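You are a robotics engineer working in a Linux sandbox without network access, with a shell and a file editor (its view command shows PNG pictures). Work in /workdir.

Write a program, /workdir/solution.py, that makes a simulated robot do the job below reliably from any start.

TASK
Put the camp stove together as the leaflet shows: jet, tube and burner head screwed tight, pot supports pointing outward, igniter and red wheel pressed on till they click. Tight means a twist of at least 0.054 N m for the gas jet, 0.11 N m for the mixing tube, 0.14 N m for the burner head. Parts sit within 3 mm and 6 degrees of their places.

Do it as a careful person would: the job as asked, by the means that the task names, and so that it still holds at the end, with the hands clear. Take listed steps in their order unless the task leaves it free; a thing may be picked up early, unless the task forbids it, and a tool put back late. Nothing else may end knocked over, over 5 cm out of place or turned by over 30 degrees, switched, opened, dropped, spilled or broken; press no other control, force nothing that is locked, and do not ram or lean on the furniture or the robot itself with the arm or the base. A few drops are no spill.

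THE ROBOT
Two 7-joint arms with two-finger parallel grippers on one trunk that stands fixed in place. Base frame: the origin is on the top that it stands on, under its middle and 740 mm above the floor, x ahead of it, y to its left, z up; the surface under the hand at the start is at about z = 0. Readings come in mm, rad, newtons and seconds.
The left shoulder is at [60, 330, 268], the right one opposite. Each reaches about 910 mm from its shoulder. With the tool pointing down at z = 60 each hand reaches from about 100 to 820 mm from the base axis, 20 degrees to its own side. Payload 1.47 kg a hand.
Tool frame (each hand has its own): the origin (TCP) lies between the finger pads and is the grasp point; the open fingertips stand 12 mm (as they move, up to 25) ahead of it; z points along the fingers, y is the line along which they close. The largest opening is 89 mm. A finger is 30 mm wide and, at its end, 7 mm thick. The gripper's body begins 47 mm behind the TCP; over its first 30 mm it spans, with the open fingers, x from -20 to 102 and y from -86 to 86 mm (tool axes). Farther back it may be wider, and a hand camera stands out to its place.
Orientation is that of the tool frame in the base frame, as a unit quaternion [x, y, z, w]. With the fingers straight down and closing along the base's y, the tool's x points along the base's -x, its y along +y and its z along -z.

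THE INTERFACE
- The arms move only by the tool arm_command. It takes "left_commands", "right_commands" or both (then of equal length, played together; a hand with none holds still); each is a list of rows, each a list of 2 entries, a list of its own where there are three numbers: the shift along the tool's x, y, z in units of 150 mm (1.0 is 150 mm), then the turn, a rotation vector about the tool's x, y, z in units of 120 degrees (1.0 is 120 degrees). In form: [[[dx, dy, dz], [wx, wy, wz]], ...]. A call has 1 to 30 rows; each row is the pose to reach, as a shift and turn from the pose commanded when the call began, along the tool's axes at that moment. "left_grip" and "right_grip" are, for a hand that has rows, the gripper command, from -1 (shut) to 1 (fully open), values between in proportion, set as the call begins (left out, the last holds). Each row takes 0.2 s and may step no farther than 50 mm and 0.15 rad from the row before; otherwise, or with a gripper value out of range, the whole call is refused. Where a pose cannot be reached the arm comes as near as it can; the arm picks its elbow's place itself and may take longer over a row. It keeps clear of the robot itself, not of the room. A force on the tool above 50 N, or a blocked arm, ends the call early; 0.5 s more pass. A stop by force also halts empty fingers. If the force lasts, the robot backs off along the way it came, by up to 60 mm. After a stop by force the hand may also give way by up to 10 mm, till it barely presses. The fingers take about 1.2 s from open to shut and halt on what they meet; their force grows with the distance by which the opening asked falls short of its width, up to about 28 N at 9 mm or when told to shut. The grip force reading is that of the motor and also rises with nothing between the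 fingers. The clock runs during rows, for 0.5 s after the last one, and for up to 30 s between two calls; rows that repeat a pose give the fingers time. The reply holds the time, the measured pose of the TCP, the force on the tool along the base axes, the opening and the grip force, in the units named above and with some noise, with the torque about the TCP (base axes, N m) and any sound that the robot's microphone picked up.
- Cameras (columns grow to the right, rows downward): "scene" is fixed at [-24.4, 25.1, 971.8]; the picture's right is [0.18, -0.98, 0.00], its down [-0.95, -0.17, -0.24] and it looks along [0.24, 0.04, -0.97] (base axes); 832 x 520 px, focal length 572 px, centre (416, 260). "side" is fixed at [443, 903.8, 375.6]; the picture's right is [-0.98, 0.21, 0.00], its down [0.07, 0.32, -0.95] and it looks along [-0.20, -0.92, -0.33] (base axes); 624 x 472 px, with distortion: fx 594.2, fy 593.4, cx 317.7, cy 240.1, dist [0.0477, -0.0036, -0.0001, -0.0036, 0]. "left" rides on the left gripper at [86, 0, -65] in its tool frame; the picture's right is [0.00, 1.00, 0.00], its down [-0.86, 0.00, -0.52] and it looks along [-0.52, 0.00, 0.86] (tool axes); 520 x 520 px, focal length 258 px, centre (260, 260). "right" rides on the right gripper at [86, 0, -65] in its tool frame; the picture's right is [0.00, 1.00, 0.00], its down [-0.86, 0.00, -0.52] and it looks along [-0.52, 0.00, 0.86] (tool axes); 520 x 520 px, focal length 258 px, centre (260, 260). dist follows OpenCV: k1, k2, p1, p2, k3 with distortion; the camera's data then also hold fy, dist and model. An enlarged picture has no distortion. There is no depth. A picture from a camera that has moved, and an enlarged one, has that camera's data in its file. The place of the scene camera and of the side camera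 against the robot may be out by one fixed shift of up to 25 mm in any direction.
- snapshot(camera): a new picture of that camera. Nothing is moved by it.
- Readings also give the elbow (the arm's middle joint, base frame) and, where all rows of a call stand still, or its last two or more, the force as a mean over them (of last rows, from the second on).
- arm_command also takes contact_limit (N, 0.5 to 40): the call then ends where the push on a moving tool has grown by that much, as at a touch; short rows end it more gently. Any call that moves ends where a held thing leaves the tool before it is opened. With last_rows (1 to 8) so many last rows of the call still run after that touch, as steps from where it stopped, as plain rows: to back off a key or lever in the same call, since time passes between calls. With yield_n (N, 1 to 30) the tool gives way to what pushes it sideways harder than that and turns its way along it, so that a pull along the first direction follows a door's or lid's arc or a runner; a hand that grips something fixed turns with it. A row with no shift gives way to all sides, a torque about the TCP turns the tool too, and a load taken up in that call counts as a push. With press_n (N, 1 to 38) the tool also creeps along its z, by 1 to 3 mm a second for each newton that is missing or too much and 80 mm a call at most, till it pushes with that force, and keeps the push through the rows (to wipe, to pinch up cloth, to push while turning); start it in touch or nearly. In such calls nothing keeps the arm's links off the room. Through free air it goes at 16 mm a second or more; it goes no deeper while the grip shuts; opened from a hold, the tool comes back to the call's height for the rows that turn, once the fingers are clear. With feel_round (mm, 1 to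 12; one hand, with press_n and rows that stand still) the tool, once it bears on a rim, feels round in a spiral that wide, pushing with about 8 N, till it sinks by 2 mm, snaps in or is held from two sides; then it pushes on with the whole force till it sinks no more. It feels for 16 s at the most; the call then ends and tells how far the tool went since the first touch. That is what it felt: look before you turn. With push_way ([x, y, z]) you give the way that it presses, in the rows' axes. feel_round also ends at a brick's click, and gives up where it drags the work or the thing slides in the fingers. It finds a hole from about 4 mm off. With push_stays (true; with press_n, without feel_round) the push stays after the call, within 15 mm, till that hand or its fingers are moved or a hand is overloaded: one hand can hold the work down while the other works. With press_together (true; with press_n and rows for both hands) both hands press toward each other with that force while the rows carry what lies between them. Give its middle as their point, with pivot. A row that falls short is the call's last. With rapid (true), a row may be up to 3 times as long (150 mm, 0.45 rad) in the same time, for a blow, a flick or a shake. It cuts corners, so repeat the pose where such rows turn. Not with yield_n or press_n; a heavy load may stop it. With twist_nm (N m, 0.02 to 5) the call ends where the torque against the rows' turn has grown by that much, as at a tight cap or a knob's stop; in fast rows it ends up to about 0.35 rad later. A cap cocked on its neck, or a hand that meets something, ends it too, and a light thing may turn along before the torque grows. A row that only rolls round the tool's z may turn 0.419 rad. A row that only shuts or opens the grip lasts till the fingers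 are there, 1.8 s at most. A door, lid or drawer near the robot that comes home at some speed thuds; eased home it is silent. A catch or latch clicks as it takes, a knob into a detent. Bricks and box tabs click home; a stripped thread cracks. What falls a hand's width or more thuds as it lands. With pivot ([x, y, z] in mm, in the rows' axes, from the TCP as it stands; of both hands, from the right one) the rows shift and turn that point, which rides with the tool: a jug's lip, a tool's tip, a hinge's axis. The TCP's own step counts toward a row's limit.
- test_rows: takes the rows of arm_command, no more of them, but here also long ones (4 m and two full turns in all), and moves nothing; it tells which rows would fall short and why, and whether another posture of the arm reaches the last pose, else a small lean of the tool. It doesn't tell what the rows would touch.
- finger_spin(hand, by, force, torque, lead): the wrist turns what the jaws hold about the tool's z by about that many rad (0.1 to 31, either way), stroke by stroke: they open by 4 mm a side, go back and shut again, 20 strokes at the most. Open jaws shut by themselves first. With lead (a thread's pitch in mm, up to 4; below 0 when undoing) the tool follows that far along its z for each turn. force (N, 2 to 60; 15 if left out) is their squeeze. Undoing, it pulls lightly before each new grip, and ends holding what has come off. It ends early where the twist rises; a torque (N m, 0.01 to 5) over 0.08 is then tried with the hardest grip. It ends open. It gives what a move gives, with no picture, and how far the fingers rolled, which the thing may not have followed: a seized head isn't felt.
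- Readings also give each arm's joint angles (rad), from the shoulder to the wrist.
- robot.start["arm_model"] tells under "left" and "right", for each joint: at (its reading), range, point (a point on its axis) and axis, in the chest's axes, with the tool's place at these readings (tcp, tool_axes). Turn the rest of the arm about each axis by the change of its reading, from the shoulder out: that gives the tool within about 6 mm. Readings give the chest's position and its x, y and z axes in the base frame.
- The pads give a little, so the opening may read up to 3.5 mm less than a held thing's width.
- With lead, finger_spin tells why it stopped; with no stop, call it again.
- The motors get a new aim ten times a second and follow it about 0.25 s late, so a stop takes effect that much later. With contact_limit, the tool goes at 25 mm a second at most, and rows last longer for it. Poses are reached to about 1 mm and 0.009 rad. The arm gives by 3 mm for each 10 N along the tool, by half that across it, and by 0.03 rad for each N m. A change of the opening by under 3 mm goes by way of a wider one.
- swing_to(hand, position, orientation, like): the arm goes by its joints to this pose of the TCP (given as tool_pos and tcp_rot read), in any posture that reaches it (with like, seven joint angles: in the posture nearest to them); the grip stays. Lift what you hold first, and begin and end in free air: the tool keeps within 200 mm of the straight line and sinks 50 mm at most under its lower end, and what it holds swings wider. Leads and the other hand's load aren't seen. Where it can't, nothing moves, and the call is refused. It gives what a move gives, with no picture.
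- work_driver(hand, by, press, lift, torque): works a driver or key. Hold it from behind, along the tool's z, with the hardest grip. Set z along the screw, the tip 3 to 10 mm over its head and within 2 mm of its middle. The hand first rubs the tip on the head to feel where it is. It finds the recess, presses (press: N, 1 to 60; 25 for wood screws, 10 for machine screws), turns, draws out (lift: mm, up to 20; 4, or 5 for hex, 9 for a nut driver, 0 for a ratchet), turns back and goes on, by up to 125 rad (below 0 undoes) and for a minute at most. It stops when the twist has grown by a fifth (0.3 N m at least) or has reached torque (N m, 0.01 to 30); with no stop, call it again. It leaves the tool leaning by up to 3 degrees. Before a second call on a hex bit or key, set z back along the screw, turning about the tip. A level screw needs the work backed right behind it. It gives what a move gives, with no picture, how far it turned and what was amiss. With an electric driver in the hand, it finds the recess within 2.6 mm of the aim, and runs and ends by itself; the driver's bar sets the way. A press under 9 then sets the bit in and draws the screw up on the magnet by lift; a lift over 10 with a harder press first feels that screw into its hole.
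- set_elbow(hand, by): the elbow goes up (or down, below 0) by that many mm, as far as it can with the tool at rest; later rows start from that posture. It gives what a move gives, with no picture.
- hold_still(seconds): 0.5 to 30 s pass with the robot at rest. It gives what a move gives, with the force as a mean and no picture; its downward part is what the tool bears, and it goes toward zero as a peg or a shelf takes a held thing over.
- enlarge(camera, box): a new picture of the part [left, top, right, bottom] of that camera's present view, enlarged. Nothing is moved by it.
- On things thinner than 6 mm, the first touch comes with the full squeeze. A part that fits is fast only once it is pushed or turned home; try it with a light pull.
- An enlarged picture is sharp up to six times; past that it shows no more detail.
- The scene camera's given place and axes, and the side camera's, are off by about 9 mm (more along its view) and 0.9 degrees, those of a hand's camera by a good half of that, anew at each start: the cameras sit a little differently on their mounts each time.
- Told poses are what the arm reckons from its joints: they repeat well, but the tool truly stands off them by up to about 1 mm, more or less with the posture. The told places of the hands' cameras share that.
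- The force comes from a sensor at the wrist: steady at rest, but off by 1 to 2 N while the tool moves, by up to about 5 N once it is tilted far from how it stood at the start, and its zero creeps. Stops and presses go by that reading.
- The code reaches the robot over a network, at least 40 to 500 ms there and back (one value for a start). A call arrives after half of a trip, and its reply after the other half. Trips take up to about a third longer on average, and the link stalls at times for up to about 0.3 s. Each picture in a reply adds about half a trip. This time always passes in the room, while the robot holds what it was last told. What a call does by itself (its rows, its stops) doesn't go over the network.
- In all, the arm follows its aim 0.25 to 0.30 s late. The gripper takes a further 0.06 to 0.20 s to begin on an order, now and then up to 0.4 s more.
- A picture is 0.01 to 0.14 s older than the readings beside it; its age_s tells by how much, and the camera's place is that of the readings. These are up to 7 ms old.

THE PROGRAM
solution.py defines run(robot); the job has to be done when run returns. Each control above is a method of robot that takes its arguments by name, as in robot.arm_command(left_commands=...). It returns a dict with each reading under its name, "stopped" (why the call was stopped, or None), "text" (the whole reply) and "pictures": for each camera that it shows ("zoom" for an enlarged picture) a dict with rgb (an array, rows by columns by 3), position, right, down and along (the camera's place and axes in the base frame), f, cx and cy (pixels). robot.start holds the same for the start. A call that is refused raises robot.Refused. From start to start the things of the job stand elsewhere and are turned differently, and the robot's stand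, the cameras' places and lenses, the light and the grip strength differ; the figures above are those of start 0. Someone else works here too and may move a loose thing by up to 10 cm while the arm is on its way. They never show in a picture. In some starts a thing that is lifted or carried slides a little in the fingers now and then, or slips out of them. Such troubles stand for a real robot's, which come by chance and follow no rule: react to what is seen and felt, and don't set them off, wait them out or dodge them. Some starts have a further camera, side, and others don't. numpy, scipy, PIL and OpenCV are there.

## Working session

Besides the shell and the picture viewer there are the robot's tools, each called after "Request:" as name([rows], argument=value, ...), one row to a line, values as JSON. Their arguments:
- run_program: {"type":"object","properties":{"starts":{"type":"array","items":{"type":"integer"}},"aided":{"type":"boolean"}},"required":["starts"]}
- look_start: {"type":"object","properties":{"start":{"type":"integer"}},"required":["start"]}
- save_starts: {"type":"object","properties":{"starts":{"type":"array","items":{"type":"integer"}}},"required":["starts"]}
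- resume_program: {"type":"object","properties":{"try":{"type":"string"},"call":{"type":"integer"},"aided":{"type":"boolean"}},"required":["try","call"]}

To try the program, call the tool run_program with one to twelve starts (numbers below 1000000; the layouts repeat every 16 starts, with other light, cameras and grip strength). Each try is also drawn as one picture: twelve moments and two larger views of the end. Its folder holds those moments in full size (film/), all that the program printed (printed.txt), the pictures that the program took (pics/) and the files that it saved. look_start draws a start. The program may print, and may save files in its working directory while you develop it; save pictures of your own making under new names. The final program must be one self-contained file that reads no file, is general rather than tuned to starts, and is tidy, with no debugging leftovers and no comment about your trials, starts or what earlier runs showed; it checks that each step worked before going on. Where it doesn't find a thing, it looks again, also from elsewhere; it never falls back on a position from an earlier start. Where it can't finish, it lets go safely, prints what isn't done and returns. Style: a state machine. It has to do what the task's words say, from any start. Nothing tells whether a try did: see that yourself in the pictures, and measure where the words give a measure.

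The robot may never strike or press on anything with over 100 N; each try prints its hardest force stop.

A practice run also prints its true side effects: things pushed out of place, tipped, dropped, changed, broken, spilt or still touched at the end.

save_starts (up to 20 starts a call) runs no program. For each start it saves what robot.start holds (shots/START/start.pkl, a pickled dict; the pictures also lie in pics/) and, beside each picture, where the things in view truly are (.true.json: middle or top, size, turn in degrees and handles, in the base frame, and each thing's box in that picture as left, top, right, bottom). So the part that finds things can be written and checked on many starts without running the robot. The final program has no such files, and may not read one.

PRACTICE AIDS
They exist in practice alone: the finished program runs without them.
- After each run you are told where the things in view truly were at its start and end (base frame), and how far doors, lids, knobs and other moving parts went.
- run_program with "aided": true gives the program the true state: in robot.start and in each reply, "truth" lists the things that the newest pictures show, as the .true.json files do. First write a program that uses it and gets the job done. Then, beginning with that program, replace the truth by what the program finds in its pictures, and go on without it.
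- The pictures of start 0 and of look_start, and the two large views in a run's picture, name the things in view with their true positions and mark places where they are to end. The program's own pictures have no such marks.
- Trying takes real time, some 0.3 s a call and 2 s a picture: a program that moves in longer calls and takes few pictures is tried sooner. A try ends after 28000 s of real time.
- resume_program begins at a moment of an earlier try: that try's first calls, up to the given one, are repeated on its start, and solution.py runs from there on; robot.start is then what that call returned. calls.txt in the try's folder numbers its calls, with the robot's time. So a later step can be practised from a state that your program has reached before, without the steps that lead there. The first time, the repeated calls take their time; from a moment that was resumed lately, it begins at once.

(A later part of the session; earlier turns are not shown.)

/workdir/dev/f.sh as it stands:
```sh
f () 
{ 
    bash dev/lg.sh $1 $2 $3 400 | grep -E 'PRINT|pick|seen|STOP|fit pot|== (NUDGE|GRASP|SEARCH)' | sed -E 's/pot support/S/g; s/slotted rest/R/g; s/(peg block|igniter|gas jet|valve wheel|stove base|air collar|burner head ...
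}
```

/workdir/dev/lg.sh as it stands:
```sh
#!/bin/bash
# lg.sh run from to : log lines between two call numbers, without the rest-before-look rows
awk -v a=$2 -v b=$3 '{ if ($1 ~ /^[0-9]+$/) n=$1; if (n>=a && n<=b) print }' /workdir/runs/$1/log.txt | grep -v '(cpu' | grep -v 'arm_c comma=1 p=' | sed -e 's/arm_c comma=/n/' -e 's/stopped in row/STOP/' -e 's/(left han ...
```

```bash
cd /workdir && cat src/h_job.py
```

```text
# ---------------------------------------------------------------- the job

PITCH = 1.5
THREAD_TURN = 3 * math.tau
FREE_TURN = 930 * DEG       # so far a thread runs without any resistance
TIGHTENING_ROOM = 45 * DEG
GOOD_FIT = 0.5
STATES_PER_STEP = 60


class State(Enum):
    SURVEY = auto()
    CALIBRATE = auto()
    NEXT = auto()
    SEARCH = auto()
    APPROACH = auto()
    STUDY = auto()
    AIM = auto()
    NUDGE = auto()
    GRASP = auto()
    CARRY = auto()
    HAND_OVER = auto()
    LOWER = auto()
    SCREW = auto()
    PRESS = auto()
    CHECK = auto()
    RECOVER = auto()
    INSPECT = auto()
    DONE = auto()
    GIVE_UP = auto()


def good_fit(kind, quality):
    """The ribs of the wheel blur its outline, so less of it can match."""
    return quality > (0.7 * GOOD_FIT if kind is WHEEL else GOOD_FIT)


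class Job:
    def __init__(self, robot):
        self.robot = robot
        readings = dict(robot.start)
        self.arms = [Arm(robot, side, readings) for side in ("left", "right")]
        self.table = Table(self.arms)
        self.planner = Planner(self.table)
        self.uncalibrated = list(self.arms)
        self.scene_shift = np.zeros(3)
        self.overview = None
        self.part = self.pick = self.target = self.goal = None
        self.last_seen = WORK_AREA[0]
        self.turned = 0.0
        self.fastened = False
        self.effort = self.inspections = 0

    def run(self):
        state = State.SURVEY
        while state not in (State.DONE, State.GIVE_UP):
            self.effort += 1
            try:
                state = getattr(self, state.name.lower())() if self.effort <= STATES_PER_STEP else State.GIVE_UP
            except (Blocked, Lost) as trouble:
                print(f"{state.name.lower()}: {trouble}")
                self.effort += isinstance(trouble, Struck) * STATES_PER_STEP // 3
                if isinstance(trouble, Blocked) and self.goal:
                    self.planner.failed.append((self.arm, self.goal))
                if self.arm.load:
                    self.arm.load.setbacks += 1
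                state = State.RECOVER
        self.finish()

    # ---- moving

    def use(self, arm):
        self.park(self.table.other(arm))
        self.arm = arm

    def park(self, arm):
        if not arm.parked:
            self.fly(arm, arm.parking)
            arm.parked = True

    def fly(self, arm, goal, onward=None, **options):
        top = max(arm.aim.p[2], goal.p[2])
        high = top > FLYING_GAP - 10
        if span(goal.p - arm.aim.p) < (60 if high else 15) and abs(arm.polar(goal)[3] - arm.polar(arm.aim)[3]) < 0.6 + high:
            corner = (goal if goal.p[2] < top else arm.aim).at_height(top)
            if span(goal.p - arm.aim.p) > 3 and abs(goal.p[2] - arm.aim.p[2]) > 10:
                arm.line(corner)
        else:
            first, *others = self.planner.route(arm, goal)
            if first.p[2] > arm.aim.p[2] + 1:
                arm.line(first)
            for pose in others:
                arm.swing(pose, onward if pose is others[-1] else None)
        if options or np.linalg.norm((arm.aim.inverse() @ goal).vector()) > 1e-3:
            arm.line(goal, **options)
        arm.parked = False

    def get_clear(self):
        """Lets go of what is not being carried, and rises."""
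        arm = self.arm
        if arm.squeezing and not arm.load:
            arm.set_fingers(arm.opening + RELEASE_PLAY)
        above = arm.aim.at_height(max(arm.aim.p[2], 200))
        try:
            arm.line(above, step=20)
        except Blocked:
            arm.swing(above.moved(unit(arm.parking.p - above.p) * 60))

    def withdraw(self, distance):
        self.arm.line(self.arm.aim @ Pose((0, 0, -distance)), step=20)

    # ---- looking

    def look_around(self, point, radius=150):
        return self.table.update(self.arm.look(point, 2.4 * radius), (point, radius))

    def look_from_above(self, only_missing):
        for arm in self.arms:
            self.park(arm)
        self.overview = View.of(self.robot.snapshot(camera="scene")["pictures"]["scene"])
        self.overview.camera = self.overview.camera.moved(self.scene_shift)
        self.table.update(self.overview, WORK_AREA, only_missing)

    def measure_holder(self, holder):
        """Measures where the base or the rest stands; False if it isn't where it was."""
        flat = Pose.flat(*holder.pose.p[:2], 0, holder.pose.yaw)
        view = self.arm.look(holder.middle, holder.kind.size + 30)
        spread = (5, 5, 1.5, 0.004, 0.004, 0.2) if holder is self.table.base else (5, 5, 0, 0, 0, 0.1)
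        for turns in ((0, -4, 4), range(-24, 25, 4)):
            pose, quality = locate(holder.kind.solids, [flat @ Pose.turn(z=a * DEG) for a in turns], view, 8, spread,
                                   self.table.blockers(self.arm, holder))
            if quality > 0.75:
                break
        if quality > GOOD_FIT:
            holder.place = pose
        return quality > GOOD_FIT

    def measure_part(self, part, poses, radius, spread, **options):
        view = self.arm.look(poses[0](part.kind.middle), 1.2 * part.kind.size + 3 * radius)
        pose, quality = locate(part.kind.solids, poses, view, radius, spread, self.table.blockers(self.arm, part),
                               **options)
        return pose if good_fit(part.kind, quality) else None

    def measure_load(self):
        """Measures how the part sits in the fingers, which may have let it slide; False if it can't be made out.

        A support that is held by its faces shows only its edge to the camera, so it is felt into place instead.
        """
        arm, part = self.arm, self.part
        if part.kind is SUPPORT and abs(part.place.R[1, 1]) > 0.7:
            return True
        along = (arm.pose.R[:, 0], arm.pose.R[:, 2])
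        spread = (4, 4, 4, 0.03, 0.03, 0.03 * bool(part.kind.period))
        pose = self.measure_part(part, [part.pose], 4, spread, along=along)
        if pose is None:
            swung = [arm.pose @ Pose.turn(y=a * DEG) @ part.place for a in (0, -8, 8, -16, 16, -24, 24)]
            pose = self.measure_part(part, [pose.moved(-14 * UP) for pose in swung], 20, spread, along=along)
        if pose is not None:
            part.place = arm.pose.inverse() @ pose
        return pose is not None

    def measure_fitted(self, part):
        """Where the part is against its seat on the stove, or None if it doesn't show there."""
        kind, base = part.kind, self.table.base
        seat = min(kind.seats, key=lambda seat: span(seat.p - part.place.p))
        if kind is SUPPORT:
            turns = [Pose.turn(x=a * DEG, y=b * DEG) for a in (0, -2, 2) for b in ticks(-3, 4, 1)]
            heights, spread = (0, 6, 10, 14, 18), (1, 1, 1, 0.03, 0.01, 0.05)
        else:
            turns = kind.turns(6 * DEG)
            heights, spread = ticks(0, kind.entry - seat.p[2], 2), (0.7, 0.7, 4, 0.01, 0.01, 0.3 * bool(kind.period))
        poses = [base.pose @ seat @ Pose((0, 0, z)) @ turn for z in heights for turn in turns]
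        pose = self.measure_part(part, poses, 1.5, spread)
        if pose is None:
            return None
        part.put(base.pose.inverse() @ pose, base)
        return seat.inverse() @ part.place

    # ---- the states

    def survey(self):
        self.look_from_above(only_missing=False)
        return State.NEXT

    def calibrate(self):
        """Finds how a hand's camera really sits, from three views of the stove base."""
        base = self.table.base
        for arm in self.arms:
            arm.park_away_from(base.pose.p)
        self.use(self.uncalibrated[0])
        arm, sights = self.arm, []
        self.goal = first = self.planner.overlook(arm, base.pose.p)
        self.fly(arm, first.at_height(max(first.p[2], 200)))
        from_afar = base.pose.p
        if not self.table.update_thing(base, arm.look(base.pose.p, 400), (base.pose.p, 130)):
            base.lose()
            return State.SEARCH
        arm.line(first)
        while len(sights) < 3:
            if sights:
                arm.roll(VIEW_TURN)
            view, pose = arm.look(base.middle, 240), base.pose
            nearer = unit(view.camera.p - pose.p)
            for reach, turns in ((30, [0]), (10, [0, -4, 4])):
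                poses = [Pose.flat(*pose.p, pose.yaw + turn * DEG).moved(nearer * reach * depth)
                         for depth in ticks(-0.8, 0.8, 0.3) for turn in turns]
                pose, quality = locate(BASE.solids, poses, view, reach, (20, 20, 10, 0.02, 0.02, 0.2),
                                       self.table.blockers(arm, base), steps=22)
            if quality < GOOD_FIT:
                raise Blocked("the stove base doesn't show well from here")
            sights.append((arm.pose, view.camera.inverse() @ pose))

        def misfit(x):
            back = Pose.flat(x[6], x[7], 0, x[8]).inverse()
            errors = [(back @ tool @ CAMERA_MOUNT @ Pose.step(x[:6]) @ seen).vector() for tool, seen in sights]
            return np.r_[np.ravel(np.multiply(errors, (1, 1, 1, 100, 100, 100))), x[:6] * (0.03, 0.03, 0.03, 20, 20, 20)]

        fit = least_squares(misfit, np.r_[np.zeros(6), base.pose.p[:2], base.pose.yaw])
        if np.abs(fit.fun[:-6]).max() > 1.2 + 0.3 * self.planner.setbacks(arm):
            raise Blocked("the views of the stove base don't agree")
        arm.mount = CAMERA_MOUNT @ Pose.step(fit.x[:6])
        measured = Pose.flat(fit.x[6], fit.x[7], 0, fit.x[8])
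        if len(self.uncalibrated) == len(self.arms) and span(measured.p - from_afar) < 50:
            self.scene_shift = measured.p - from_afar
            self.table.shift(self.scene_shift)
        base.place, base.measured = measured, True
        self.uncalibrated.remove(arm)
        self.effort, self.planner.failed = 0, []
        return State.NEXT

    def next(self):
        if not (self.table.base.known and self.table.leaflet.known):
            return State.SEARCH
        if self.uncalibrated:
            return State.CALIBRATE
        for arm in self.arms:
            if arm.load:
                self.use(arm)
                return State.CARRY
        waiting = self.waiting()
        if not waiting:
            return State.INSPECT
        if not any(part.known for part in waiting):
            return State.SEARCH
        return State.APPROACH

    def waiting(self):
        """The parts of the leaflet's first step that isn't done."""
        for kind in ORDER:
            parts = [thing for thing in self.table.things if thing.kind is kind and not thing.done]
            if parts:
                return parts
        return []

    def search(self):
        def found():
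            return (self.table.base.known and self.table.leaflet.known
                    and (self.uncalibrated or any(part.known for part in self.waiting())))

        self.look_from_above(only_missing=True)
        for arm, pose in self.planner.lookouts(self.last_seen):
            if found():
                break
            self.use(arm)
            self.goal = pose
            self.fly(arm, pose, opening=None if arm.load else FULL_OPENING)
            self.table.update(arm.look(pose.at_height(0).p, 700), (pose.at_height(0).p, 330), only_missing=True)
        if not found():
            self.effort += STATES_PER_STEP // 4
            self.table.false_leads = []
            for part in self.waiting():
                part.disturbed, part.elusive = bool(part.kind.tilts), part.disturbed
        return State.NEXT

    def give_up_sighting(self, thing):
        self.table.false_leads += [thing.middle] * thing.disturbed
        thing.lose()

    def doubt(self, part):
        part.doubts += 1
        if part.doubts > 3:
            self.give_up_sighting(part)

    def plan_pick(self, parts):
        self.pick = self.planner.best_pick(parts, self.arm)
        if self.pick is None:
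            self.effort += STATES_PER_STEP // 12
            for part in parts:
                if not part.on:
                    self.give_up_sighting(part)
            raise Blocked(f"no grip on the {parts[0].kind.name} is within reach")
        self.part, self.goal = self.pick.part, self.pick.tool

    def approach(self):
        parts = [part for part in self.waiting() if part.known]
        sound = [part for part in parts if not part.disturbed]
        if not sound and parts[0].kind is SUPPORT:
            self.part = parts[0]
            return State.STUDY
        self.plan_pick(sound or parts)
        self.use(self.pick.arm)
        part = self.part
        self.fly(self.arm, backed_off(self.pick.tool, part).at_height(200), self.goal, opening=FULL_OPENING)
        standing = part.on or part
        self.last_seen = standing.middle * (1, 1, 0)
        if standing not in self.look_around(self.last_seen):
            print(f"the {standing.kind.name} isn't where it was")
            self.give_up_sighting(standing)
            return State.NEXT
        return State.AIM

    def study(self):
        """A dropped support may lie or lean any way and show only its edge, so it is looked at from three sides."""
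        part, table, spot = self.part, self.table, self.part.middle
        self.use(min(self.arms, key=lambda arm: abs(span(spot - arm.shoulder) - 380) + 60 * (arm is not self.arm)
                     + 60 * self.planner.setbacks(arm)))
        arm, views = self.arm, []
        self.last_seen, part.disturbed = spot * (1, 1, 0), True
        self.goal = self.planner.overlook(arm, spot)
        self.fly(arm, self.goal, opening=FULL_OPENING)
        while len(views) < 3:
            if views:
                arm.roll(VIEW_TURN)
            views.append(arm.look(spot, 190))
        seats = [(holder, holder.pose @ seat) for holder, places in ((table.rest, SLOTS), (table.base, SOCKETS))
                 if holder in table.neighbours(part) and self.measure_holder(holder)
                 for seat in table.vacant(holder, places, but=part)]
        pose, quality = fit_support(views, spot, [seat for _, seat in seats],
                                    [other.shape for other in table.neighbours(part)])
        if quality < GOOD_FIT:
            self.give_up_sighting(part)
            return State.NEXT
        part.put(pose)
        for holder, seat in seats:
            if span(seat.p - pose.p) < 9 and not part.fallen:
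                part.put(holder.pose.inverse() @ pose, holder)
                if holder is table.base and self.in_place(seat.inverse() @ pose):
                    return self.tick_off(part)
        hemmed_in = any(other.known and not other.disturbed for other in self.waiting()) and all(
            pick.cost > NUDGE_COST for hand in self.arms for pick in self.planner.picks(part, hand, arm))
        return State.NEXT if hemmed_in else State.AIM

    def aim(self):
        self.plan_pick([self.part])
        self.use(self.pick.arm)
        arm, part, kind = self.arm, self.part, self.part.kind
        self.fly(arm, backed_off(self.pick.tool, part), self.goal,
< truncated lines 349-379 >
...       over = backed_off(tool, part) @ Pose((0, 0, 16))
        arm.line(over)
        if self.pick.play < PICK_PLAY:
            arm.centre_on(over.p)
        if arm.line(tool.moved(arm.aim.p - over.p), step=10, contact_limit=5 if lies_low else 8):
            if not lies_low or arm.distance_to(tool) > 5.5:
                raise Blocked(f"the fingers met something on the way to the {part.kind.name}")
            arm.line(arm.aim.moved(UP * (0.2 + fingertips(width) - fingertips(arm.opening))))

    def nudge(self):
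        """Pushes a part that offers no grip to where it does."""
        arm, part = self.arm, self.part
        self.reach_down()
        if arm.line(arm.aim.moved(self.pick.push + UP * 0.3), step=5, contact_limit=5):
            self.planner.failed.append((arm, self.pick.tool))
        arm.line(arm.aim.moved(unit(self.pick.push) * -4))
        part.lose()
        return State.RECOVER

    def grasp(self):
        arm, tool = self.arm, self.pick.tool
        self.reach_down()
        arm.centre_on(tool.p)
        self.shut_on(arm, tool, self.pick.width)
        arm.line(arm.aim.moved(UP * 30), step=6)
        self.measure_load()
        return State.CARRY

    def shut_on(self, arm, tool, width):
        part = self.part
        arm.set_fingers(0)
        if not -min(3.5, width - 1) < arm.opening - width < 3:
            if not isinstance(part.on, Arm):
                self.doubt(part)
            raise Blocked(f"the fingers didn't shut on the {part.kind.name}")
        off_centre = arm.pose.inverse()(tool.p)[1]
        part.put((arm.pose.inverse() @ part.pose).moved((0, -off_centre, 0)), arm)
        arm.load, part.setbacks = part, 0

    def hand_over(self):
        """Holds a support that was taken lying flat upright in the air, and takes it from above with the other hand."""
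        giver, taker, part = self.arm, self.table.other(self.arm), self.part
        self.goal, grip = self.planner.best_meeting(part, giver)
        self.fly(giver, self.goal)
        self.measure_load()
        tool = part.pose @ grip
        try:
            taker.swing(tool.moved(UP * 70))
            taker.line(tool.moved(UP * 30), opening=SUPPORT.width + PICK_PLAY + 6)
            if taker.line(tool, step=10, contact_limit=5):
                raise Blocked("the hands met something as they came together")
            self.shut_on(taker, tool, SUPPORT.width)
        except Blocked:
            taker.set_fingers(SUPPORT.width + PICK_PLAY + 6)
            self.park(taker)
            raise
        self.arm = taker
        giver.set_fingers(giver.opening + PICK_PLAY)
        giver.line(giver.aim @ Pose((0, 0, -70)), step=20)
        self.park(giver)
        return State.CARRY

    def carry(self):
        arm, part, table = self.arm, self.part, self.table
        hopeful = part.setbacks < 2
        if hopeful and part.kind is SUPPORT and can_hand_over(part.place.inverse()):
            return State.HAND_OVER
        self.target = target = (hopeful and self.planner.best_seat(part, arm, part.place)
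                                or self.planner.best_stopover(part, arm, self.overview))
        if target is None:
            return State.GIVE_UP
        self.goal = tool = target.pose @ part.place.inverse()
        below = [target.holder, *table.on(target.holder)] if target.holder else []
        highest = max((thing.cloud[:, 2].max() - target.pose.p[2] for thing in below), default=20)
        self.fly(arm, tool.moved(UP * (highest + 18)), tool)
        if not self.measure_load():
            self.target = self.planner.best_stopover(part, arm, self.overview)
            return State.CARRY if self.target is None else State.LOWER
        return State.LOWER if target.holder is None or self.measure_holder(target.holder) else self.find_holder_again()

    def find_holder_again(self):
        holder = self.target.holder
        print(f"the {holder.kind.name} isn't where it was")
        self.arm.line(self.arm.aim.at_height(250))
        self.last_seen = holder.pose.p
        holder.lose()
        self.look_around(self.last_seen)
        return State.NEXT

    def lower(self):
        arm, part, kind, target = self.arm, self.part, self.part.kind, self.target

        def seated_tool():
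            tool = target.pose @ part.place.inverse()
            if angle_between(tool.axis, arm.aim.axis) < 1.5 * DEG:
                tool = Pose(R=(Pose.turn(z=wrap(tool.yaw - arm.aim.yaw)) @ arm.aim).R)
                tool = tool.moved(target.pose.p - tool(part.place.p))
            return tool

        self.goal = tool = seated_tool()
        if span(tool.p - arm.aim.p) > 15:
            self.fly(arm, tool.at_height(max(arm.aim.p[2], tool.p[2] + 60)))
        may_slide = kind.height - kind.hold if kind is SUPPORT else 0
        over = tool.moved(UP * (target.entry + may_slide + 6))
        if arm.aim.p[2] - over.p[2] > 25:
            arm.line(over.at_height(arm.aim.p[2]))
            if arm.line(over, step=5, contact_limit=5):
                raise Blocked(f"the {kind.name} met something on the way down")
            if target.holder and not self.measure_holder(target.holder):
                return self.find_holder_again()
            tool = seated_tool()
        arm.line(tool.moved(UP * (target.entry + may_slide + 4)))
        on_stove = target.holder is self.table.base
        resting = on_stove * (THREAD_TURN / math.tau * PITCH if kind.twist else 3 if kind.clicks else 0)
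        allowed = max(resting + 2, min(may_slide, target.entry) - 3) if target.holder else math.inf
        arm.sounds = ""
        if not self.feel_way_in(tool, allowed):
            arm.line(tool.at_height(max(arm.aim.p[2], over.p[2]) + 8), step=5)
            raise Blocked(f"the {kind.name} doesn't go in")
        self.turned, self.fastened = 0.0, not (kind.twist or kind.clicks)
        if on_stove and kind.clicks:
            return State.PRESS
        self.let_go(target.seat.moved(UP * resting), target.holder)
        if on_stove:
            return State.SCREW if kind.twist else State.CHECK
        arm.line(backed_off(arm.aim, part), step=15)
        if kind is SUPPORT and not part.on:
            self.last_seen = part.middle * (1, 1, 0)
            part.lose()
            return State.RECOVER
        if not (part.on or part.fallen):
            part.put(Pose.flat(*part.pose.p[:2], 0, part.pose.yaw))
        return State.NEXT

    def feel_way_in(self, tool, allowed):
        """Lowers the part until it touches, and tries close by while that is more than allowed over its seat."""
        arm = self.arm
        if self.part.kind is SUPPORT:
            shifts = [self.target.pose.R[:, 0] * x for x in (-2.5, 2.5, -5, 5, -7.5, 7.5)]
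        else:
            shifts = [heading(k * 144 * DEG) * (0.8 if k < 5 else 1.7) for k in range(10)]
        for shift in [np.zeros(3), *shifts]:
            if shift.any():
                arm.line(arm.aim.moved(UP * 2))
                arm.line(tool.moved(shift).at_height(arm.aim.p[2]), step=2, contact_limit=3)
            arm.centre_on(tool.p + shift)
            for force in (4, 5):
                arm.line(arm.aim.at_height(tool.p[2] - 2.5), step=2 if force == 4 else 1, contact_limit=force)
                if arm.pose.p[2] - tool.p[2] <= allowed:
                    return True
        return False

    def let_go(self, place, holder):
        self.part.put(place, holder)
        self.arm.set_fingers(max(self.arm.opening, self.part.kind.width) + RELEASE_PLAY)

    def take_hold(self, roll=None):
        """Grips the part where it sits on the stove, from straight above and at the given roll."""
        arm, part = self.arm, self.part
        centre = part.pose((0, 0, part.kind.hold)) + UP * fingertips(part.kind.width)
        if part.kind is IGNITER:
            centre += unit((centre - self.table.base.pose.p) * (1, 1, 0)) * 5
        if arm.line(downward(centre, arm.aim.yaw), step=10, contact_limit=8):
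            raise Blocked(f"the fingers met something beside the {part.kind.name}")
        if roll is not None:
            arm.roll(arm.polar(arm.aim)[3] - roll)
        arm.centre_on(centre)
        slack = arm.twist
        arm.set_fingers(0)
        if abs(arm.opening - part.kind.width) > 3.5:
            raise Blocked(f"the fingers didn't shut on the {part.kind.name}")
        return slack

    def wind(self, angle, step, **options):
        """Turns the part on its thread and keeps track of it; tells whether the twist has risen."""
        arm, part = self.arm, self.part
        before = arm.polar(arm.pose)[3]
        stopped = arm.roll(angle, step, **options)
        turned = before - arm.polar(arm.pose)[3]
        self.turned += turned
        height = max(THREAD_TURN - self.turned, 0) / math.tau * PITCH
        part.place = Pose.flat(0, 0, part.kind.seats[0].p[2] + height, part.place.yaw - turned)
        return stopped

    def screw(self):
        arm, part, kind = self.arm, self.part, self.part.kind
        arc = self.planner.free_arc(part, arm)
        if arc is None:
            raise Blocked(f"no room to turn the {kind.name}")

        def room():
            return arm.polar(arm.pose)[3] - arc[0]

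        snug = False
        while self.turned < THREAD_TURN + 2 * math.tau:
            start = arc[1]
            if kind is JET:
                start -= (arm.polar(arm.pose)[1] + start - part.pose.yaw - 30 * DEG) % (60 * DEG)
            slack = self.take_hold(start)
            if not snug and self.turned < FREE_TURN - 0.3:
                snug = self.wind(min(room(), FREE_TURN - self.turned), 0.41, press_n=3, twist_nm=0.09)
            if not snug and room() > TIGHTENING_ROOM + 0.2:
                snug = self.wind(room() - TIGHTENING_ROOM, 0.1, press_n=7, twist_nm=0.07)
            while snug and room() > 0.1 and not self.fastened:
                self.wind(0.1 if arm.twist - slack < 0.04 else 0.05, 0.035, pause=2, press_n=8)
                self.fastened = arm.twist - slack >= kind.twist
            if self.fastened:
                print(f"{kind.name}: {arm.twist - slack:.2f} N m after {self.turned / math.tau:.2f} turns")
            self.let_go(part.place, part.on)
            if self.fastened:
                break
        return State.CHECK

    def press(self):
        arm = self.arm
        if not arm.load:
            self.take_hold()
        for force in (16, 16, 19, 22):
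            if "snap" not in arm.sounds:
                arm.stay(8, press_n=force, push_way=(-UP @ arm.aim.R).tolist())
        self.fastened = "snap" in arm.sounds
        self.let_go(self.part.kind.seats[0], self.table.base)
        return State.CHECK

    def check(self):
        arm, part, kind = self.arm, self.part, self.part.kind
        self.withdraw(max(0, part.cloud[:, 2].max() + 47 - arm.aim.p[2]))
        error = self.examine(part, from_here=kind is not SUPPORT)
        print(f"the {kind.name} doesn't show in its place" if error is None else
              f"{kind.name}: {error.p[2]:.1f} mm high, {span(error.p):.1f} mm aside, "
              f"leaning by {angle_between(error.axis, UP) / DEG:.1f} degrees")
        if self.in_place(error) and self.fastened:
            return self.tick_off(part)
        if kind is SUPPORT:
            return State.STUDY
        if error is None:
            self.last_seen = part.pose.p
            part.lose()
            return State.NEXT
        self.fastened, self.turned = False, max(self.turned, FREE_TURN)
        if not (kind.twist or kind.clicks):
            return State.AIM
        self.use(arm)
        self.fly(arm, downward(part.pose((0, 0, kind.height + 47)), arm.aim.yaw), opening=kind.width + RELEASE_PLAY)
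        return State.SCREW if kind.twist else State.PRESS

    def tick_off(self, part):
        part.done, self.effort, self.planner.failed, self.table.false_leads = True, 0, [], []
        return State.NEXT

    def examine(self, part, from_here):
        """How far a fitted part is off its seat, or None if it doesn't show; looks from elsewhere before finding fault."""
        found = None
        for viewpoint in [None] * from_here + self.planner.viewpoints(part, self.arm)[:5:2]:
            if viewpoint:
                self.use(viewpoint.arm)
                self.fly(self.arm, viewpoint.tool, opening=FULL_OPENING)
            self.measure_holder(self.table.base)
            found = self.measure_fitted(part) or found
            if self.in_place(found):
                break
        return found

    @staticmethod
    def in_place(error):
        return bool(error) and abs(error.p[2]) < 1.8 and span(error.p) < 2.8 and angle_between(error.axis, UP) < 5 * DEG

    def recover(self):
        """Gets the hand clear after a trouble, and sees what has become of the part."""
        arm, part = self.arm, self.part
        self.goal = None
        if arm.load and arm.opening < 1:
            self.last_seen = arm.pose.at_height(0).p
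            arm.load = None
            part.lose()
        self.get_clear()
        if arm.load:
            return State.CARRY
        if part and part.place is None:
            arm.set_fingers(FULL_OPENING)
            self.look_around(self.last_seen, 200)
            if part.kind is SUPPORT:
                part.place = part.place or Pose(self.last_seen)
                return State.STUDY
        elif part and part.on is self.table.base and not part.done:
            return State.CHECK
        return State.NEXT if self.overview else State.SURVEY

    def inspect(self):
        """A last look at the parts that still show; one that has left its place is taken up again."""
        self.inspections += 1
        for part in self.table.on(self.table.base):
            if part.kind not in (JET, TUBE, COLLAR) and not self.in_place(self.examine(part, from_here=True)):
                self.part, part.done, self.fastened = part, False, True
                return State.CHECK if self.inspections < 3 else State.GIVE_UP
        return State.DONE

    def set_down(self):
        arm, part = self.arm, self.arm.load
        if part:
            target = self.planner.best_stopover(part, arm, self.overview)
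            if target:
                self.fly(arm, (target.pose @ part.place.inverse()).moved(UP * 40))
            arm.line(arm.aim.at_height(0), step=3, contact_limit=4)

    def finish(self):
        """Sets down what is still held, takes the hands away and tells how it went."""
        for self.arm in sorted(self.arms, key=lambda arm: arm.parked):
            with suppress(Blocked, Lost):
                self.set_down()
            with suppress(Blocked):
                self.arm.load = None
                self.get_clear()
                self.park(self.arm)
        left = [thing.kind.name for kind in dict.fromkeys(ORDER) for thing in self.table.things
                if thing.kind is kind and not thing.done]
        print("Not done: " + ", ".join(left) if left else "The stove is put together.")


def run(robot):
    Job(robot).run()
```

```bash
cd /workdir && source dev/f.sh && f 030_start57 50 156 | cut -c1-190
```

```text
 [62] fit pot STUDY q=0.79 mid=[129.6 -132.5 7.7] pitch=-7 ny=-0.99 ERR=[0.6 0.5 0.7]
 pick S right cost=27.8 p=[149.8 -127.6 30.4] r=221 roll=-25 lean=7 push=[]
PRINT aim: the arm fell short
 pick S left cost=9.2 p=[238.3 -119.7 107.4] r=484 roll=-19 lean=2 push=[]
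 [71] seen:  S [170.9 -109.6] ERR=[2.6 -1. 5.1] | missing: []
PRINT the R isn't where it was
 [81] fit pot STUDY q=0.80 mid=[129.5 -132.5 7.6] pitch=-7 ny=-0.99 ERR=[0.5 0.5 0.6]
 pick S right cost=15.0 p=[174.6 -106. 34.1] r=252 roll=-22 lean=7 push=[]
== GRASP S effort=11
 88 t=150 r n2 conta=5 p=[175.6 -104.9 51.9] yaw=41 tilt=7.7 F=[-1.7 -1.8 5.2] Tz=-0.030 w=28.7 j7=26 j3=5 STOP 2 touch
PRINT grasp: the fingers met something on the way to the S
 [100] fit pot STUDY q=0.79 mid=[129.3 -131.6 7.1] pitch=-7 ny=-0.99 ERR=[0.3 0.4 0.1]
 pick S right cost=21.3 p=[159.6 -117. 33. ] r=235 roll=-23 lean=5 push=[]
== GRASP S effort=17
 106 t=186 r n2 conta=5 p=[159.8 -117.2 36. ] yaw=43 tilt=5.3 F=[-0.3 -0.6 1.5] Tz=-0.010 w=28.3 j7=16 j3=3 STOP 2 touch
PRINT grasp: the S has left the fingers
 [114] seen: R [263.7 -116.3] ERR=[-0.3 -0.3 -0.2];  S [174.1 -103.3] ERR=[4.7 2.4 4.3] | missing: []
 [127] fit pot STUDY q=0.78 mid=[130.9 -130.1 7.6] pitch=-7 ny=-0.99 ERR=[0.9 -0.1 0.6]
 pick S right cost=32.5 p=[149.5 -126.4 31.6] r=222 roll=-24 lean=5 push=[]
== GRASP S effort=21
 133 t=241 r n2 conta=5 p=[150.4 -126. 36.3] yaw=43 tilt=5.1 F=[-0.1 -0.4 1.5] Tz=0.000 w=28.3 j7=16 j3=3 STOP 2 touch
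 [140] fit S q=0.67 p=[168.6 -107.8 41. ] yaw=133.0 tilt=96.3 moved=[-1.9 -1.4 -2.8] ERR=[-0.9 -1.5 -0.9]
 [144] fit S q=0.77 p=[360.5 2.9 282.4] yaw=0.1 tilt=0.6 moved=[0.5 2.8 2.5] ERR=[-0.5 3. 3.7]
 148 t=264 l n1 grip=-1.0 p=[364.4 3.1 378.9] yaw=0 tilt=0.4 F=[-0.3 -0.5 -0.2] Tz=0.010 w=2.8 j7=47 j3=6 STOP 1 the held thing left the tool; the commanded pos
PRINT hand_over: STOP 1 the held thing left the tool; the commanded pose is now the measured one
 [155] seen: | missing: ['S']
```

```bash
cd /workdir && sed -n 345,382p src/h_job.py && cat src/e_arm.py
```

```text
        self.plan_pick([self.part])
        self.use(self.pick.arm)
        arm, part, kind = self.arm, self.part, self.part.kind
        self.fly(arm, backed_off(self.pick.tool, part), self.goal,
                 opening=self.pick.width + self.pick.play + 6 * bool(part.on))
        if part.disturbed and kind is SUPPORT:
            return State.NUDGE if self.pick.push else State.GRASP
        if part.on:
            pose = self.measure_holder(part.on) and self.measure_part(
                part, [part.pose @ lean for lean in SIDE_LEANS], 2, (0, 1, 0, 0.03, 0, 0.05), along=[part.pose.R[:, 1]])
        elif part.disturbed:
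            view = arm.look(part.middle, 1.2 * kind.size + 30)
            pose, quality = fit_fallen(view, kind, part.middle, 9, self.table.blockers(arm, part))
            pose = good_fit(kind, quality) and self.table.settled(part, pose, view)
        else:
            pose = self.measure_part(part, [part.pose @ turn for turn in kind.turns(6 * DEG)], 8,
                                     (5, 5, 0, 0, 0, 0.3 * bool(kind.period)))
        if not pose:
            part.disturbed = bool(kind.tilts)
            self.planner.failed.append((arm, self.pick.tool))
            self.doubt(part)
            return State.NEXT
        part.place = part.on.pose.inverse() @ pose if part.on else pose
        self.plan_pick([part])
        way = (arm.aim.inverse() @ backed_off(self.pick.tool, part)).vector()
        near = self.pick.arm is arm and np.linalg.norm(way[:3]) < 15 and np.linalg.norm(way[3:]) < 0.6
        return State.AIM if not near else State.NUDGE if self.pick.push else State.GRASP

    def reach_down(self):
        """Brings the fingers down beside the part; by one that lies low they may go till they touch what it lies on."""
        arm, part, tool, width = self.arm, self.part, self.pick.tool, self.pick.width
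        lies_low = part.fallen or self.pick.push
        if not -1 < arm.opening - width - self.pick.play < 1 + 7 * bool(part.on):
            arm.set_fingers(width + self.pick.play)
        over = backed_off(tool, part) @ Pose((0, 0, 16))
        arm.line(over)
        if self.pick.play < PICK_PLAY:
            arm.centre_on(over.p)
# ---------------------------------------------------------------- one arm with its gripper and camera

FLIP = Pose.turn(x=math.pi)
FULL_OPENING = 88.9
STEEP = 40 * DEG        # a hand that leans by less counts as pointing down
CAMERA_TILT = math.atan2(0.5177, 0.8556)
CAMERA_MOUNT = Pose((86, 0, -65)) @ Pose.turn(y=-CAMERA_TILT) @ Pose.turn(z=90 * DEG)


class Blocked(Exception):
    """A move was refused, fell short or met something."""


class Struck(Blocked):
    """A move was stopped by a hard knock."""


class Lost(Exception):
    """The part is no longer in the fingers."""


def downward(point, yaw):
    return Pose.flat(*point, yaw) @ FLIP


def hand_yaw(tool):
    return bearing(tool.R[:, 1]) + 90 * DEG


def lean_of(tool):
    return angle_between(tool.axis, -UP)


def fingertips(opening):
    """How far ahead of the TCP the fingertips stand; they swing on links."""
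    return math.sqrt(55 ** 2 - (opening / 2 - 9) ** 2) - 29.9


def hand_prisms(opening):
    """The room that the hand takes: rows of least and most x, least and most |y| and most z, open toward the wrist."""
    tip, side = fingertips(opening), opening / 2
    return np.array([(-15, 15, side, side + 8, tip), (-16, 16, side, side + 15, tip - 18),
                     (-19, 19, side, side + 43, tip - 38), (-20, 20, 0, 45, -47), (-45, 45, 0, 66, -77),
                     (60, 104, 0, 18, -47), (-70, 70, 0, 70, -170)])


def hand_heights(tool, opening):
    """How high over the table each piece of a hand is."""
    x0, x1, _, y1, z1 = hand_prisms(opening).T
    x, y, z = tool.R[2]
    return tool.p[2] + np.minimum(x0 * x, x1 * x) - y1 * abs(y) + z1 * z


def hand_gaps(tool, opening, cloud):
    """The distance between each piece of the hand at this pose and a cloud of points."""
    x, y, z = tool.inverse()(cloud).T
    x0, x1, y0, y1, z1 = hand_prisms(opening).T[..., None]
    outside = [np.maximum(x0 - x, x - x1), np.maximum(y0 - np.abs(y), np.abs(y) - y1), z - z1]
    return np.sqrt(sum(d.clip(0) ** 2 for d in outside).min(1, initial=60 ** 2))


class Arm:
    def __init__(self, robot, side, readings):
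        self.robot, self.side, self.readings = robot, side, readings
        self.outward = 1 if side == "left" else -1
        self.shoulder = np.array(robot.start["arm_model"][side]["point"][0]) * (1, 1, 0)
        self.aim = self.pose
        self.mount = CAMERA_MOUNT
        self.load = None
        self.sounds = ""
        self.squeezing = False
        self.park_at(self.polar(self.pose)[1] + self.outward * 25 * DEG)

    def park_at(self, azimuth):
        self.parking = self.at_polar(240, azimuth, 480, -self.outward * 90 * DEG)
        self.parked = False

    def park_away_from(self, point):
        while span(self.parking.p - point) < 240 and self.outward * self.polar(self.parking)[1] < 80 * DEG:
            self.park_at(self.polar(self.parking)[1] + self.outward * 10 * DEG)

    def reading(self, name):
        return self.readings[f"{self.side}_{name}"]

    @property
    def pose(self):
        return Pose(self.reading("tool_pos"), Rotation.from_quat(self.reading("tcp_rot")).as_matrix())

    @property
    def opening(self):
        return self.reading("gripper_width")

    @property
    def twist(self):
        """The torque against a clockwise turn of the hand that points down."""
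        return self.reading("wrist_torque")[2]

    def polar(self, tool):
        """Radius, azimuth and height about the shoulder, and the hand's yaw from the azimuth."""
        offset = tool.p - self.shoulder
        return np.array([span(offset), bearing(offset), offset[2], wrap(hand_yaw(tool) - bearing(offset))])

    def at_polar(self, radius, azimuth, height, roll):
        return downward(self.shoulder + heading(azimuth) * radius + UP * height, azimuth + roll)

    def posture(self, tool):
        """The joint angles with the elbow upright, and the distance from shoulder to wrist."""
        upper, fore = 297.7, 351.2
        flange = tool((0, 0, -247)) - self.shoulder - 268 * UP
        hinge = unit(np.cross(UP, flange))
        for _ in range(6):
            offset = unit(np.cross(tool.axis, hinge))
            wrist = flange - 76 * offset
            azimuth, stretch = bearing(wrist), np.linalg.norm(wrist)
            bend = math.acos(np.clip((stretch ** 2 - upper ** 2 - fore ** 2) / (2 * upper * fore), -1, 1))
            lift = angle_between(unit(wrist), UP) - math.atan2(fore * math.sin(bend), upper + fore * math.cos(bend))
            lift, bend = lift - 0.1773, bend + 0.3998
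            across = heading(azimuth + 90 * DEG)
            forearm = heading(azimuth) * math.sin(lift + bend) + UP * math.cos(lift + bend)
            square = np.cross(forearm, tool.axis)
            hinge = unit(hinge * 0.2 + square * math.copysign(1, square @ across + 0.5))
        joints = [-azimuth, lift, 0, bend, -turn_about(forearm, across, hinge), turn_about(hinge, forearm, tool.axis),
                  -turn_about(tool.axis, offset, tool.R[:, 0])]
        return np.multiply(joints, [self.outward, 1] * 3 + [self.outward]), stretch

    def cramped(self, tool):
        return self.posture(tool)[0][3] > 179 * DEG

    def reaches(self, tool):
        radius, _, _, roll = self.polar(tool)
        flange = span(tool((0, 0, -247)) - self.shoulder)
        if flange < (192 if abs(roll) < 135 * DEG else 215) or radius < min(145, 100 + abs(roll) / DEG):
            return False
        joints, stretch = self.posture(tool)
        return stretch <= 634 and (lean_of(tool) < STEEP or joints[5] > 45 * DEG and abs(joints[6]) < 168 * DEG)

    def call(self, control, **arguments):
        try:
            reply = getattr(self.robot, control)(**arguments)
        except self.robot.Refused as refusal:
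            raise Blocked(f"{control} was refused: {refusal}")
        self.readings.update(reply)
        self.sounds += "".join(line for line in reply["text"].splitlines() if line.startswith("heard"))
        return reply["stopped"] or ""

    def distance_to(self, goal):
        return np.linalg.norm((goal.inverse() @ self.pose).vector() * (1, 1, 1, 70, 70, 70))

    def check_move(self, trouble):
        if self.distance_to(self.aim) > 3:
            self.aim = self.pose
        if self.load and self.opening < 1:
            raise Lost(f"the {self.load.kind.name} has left the fingers")
        if trouble:
            raise (Struck if "passed its limit" in trouble else Blocked)(trouble)

    def follow(self, path, opening=None, **options):
        """Plays the poses as rows. Tells whether the touch or twist asked for in the options ended them."""
        if opening is not None:
            options[f"{self.side}_grip"] = float(np.clip(2 * opening / FULL_OPENING - 1, -1, 1))
        for first in range(0, len(path), 30):
            start, poses = self.aim, path[first:first + 30]
            steps = [(start.inverse() @ pose).vector() for pose in poses]
            rows = [[(step[:3] / 150).tolist(), (step[3:] / (120 * DEG)).tolist()] for step in steps]
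            stop = self.call("arm_command", **{f"{self.side}_commands": rows}, **options)
            touched = "as much as was asked" in stop
            if touched:
                way = unit(poses[-1].p - start.p)
                self.aim = Pose(start.p + way * ((self.pose.p - start.p) @ way), self.pose.R)
            else:
                self.aim = self.pose if stop or "press_n" in options else poses[-1]
            asked_for = touched or "torque grew" in stop
            self.check_move("" if asked_for else stop)
            if asked_for:
                return True
        return False

    def line(self, goal, step=45, **options):
        for tolerance in (3, 7):
            start = self.aim
            way = (start.inverse() @ goal).vector()
            count = max(1, math.ceil(max(np.linalg.norm(way[:3]) / step, np.linalg.norm(way[3:]) / 0.13)))
            touched = self.follow([start @ Pose.step(way * (k + 1) / count) for k in range(count)], **options)
            if touched or self.distance_to(goal) <= tolerance:
                return touched
        raise Blocked("the arm fell short")

    def roll(self, angle, step=0.41, pause=0, **options):
        """Turns about the tool's axis; clockwise from above is positive."""
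        count = max(1, math.ceil(abs(angle) / step))
        turns = [0] * pause + [angle * (k + 1) / count for k in range(count)]
        return self.follow([self.aim @ Pose.turn(z=turn) for turn in turns], **options)

    def stay(self, rows=1, **options):
        self.follow([self.aim] * rows, **options)

    def set_fingers(self, opening):
        if opening > 0:
            self.load = None
        self.stay(opening=opening)
        self.aim = self.pose if self.squeezing else self.aim
        self.squeezing = opening == 0

    def centre_on(self, point):
        """Takes out the sideways error with which the arm has come to rest over a point."""
        for _ in range(2):
            error = (point - self.pose.p) * (1, 1, 0)
            if span(error) < 0.5:
                break
            self.follow([self.aim.moved(error)] * 2)

    def swing(self, goal, onward=None):
        """Close to its shoulder the arm only gets onward with the elbow swung out, and that goes to one side alone."""
        like = self.posture(goal)[0].clip(-3, 3)
        like[2] = -60 * DEG * self.cramped(onward or goal)
        self.parked = False
        stop = self.call("swing_to", hand=self.side, position=goal.p.tolist(),
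                         orientation=Rotation.from_matrix(goal.R).as_quat().tolist(), like=like.tolist())
        self.aim = self.pose if stop else goal
        self.check_move(stop)

    def look(self, point, size):
        """A picture, from rest, of a patch of about this size around a point."""
        self.stay()
        camera = self.pose @ self.mount
        x, y, depth = camera.inverse()(point)
        scale = 257.7 / max(depth, 20)
        half = int(np.clip(scale * size / 2, 44, 260))
        u, v = (int(np.clip(260 + scale * offset, half, 520 - half)) for offset in (x, y))
        reply = self.robot.enlarge(camera=self.side, box=[u - half, v - half, u + half, v + half])
        return View.of(reply["pictures"]["zoom"], camera)

    def fingers(self):
        """The fingers, as something that hides things from the camera."""
        tip, side = fingertips(self.opening), self.opening / 2
        return [box(-15.5, 15.5, y, y + 13, tip - 70, tip + 0.5) for y in (side, -side - 13)], self.pose

    def hand_clouds(self):
        tip, side = fingertips(self.opening), self.opening / 2
        return [self.pose(rectangle(-17, 17, y * side, y * (side + 14), tip + 2)
                          + rectangle(-22, 22, y * (side - 10), y * (side + 50), -47)) for y in (1, -1)] + [
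            self.pose(rectangle(-45, 30, -90, 90, -47) + rectangle(-70, 30, -70, 70, -300))]
```

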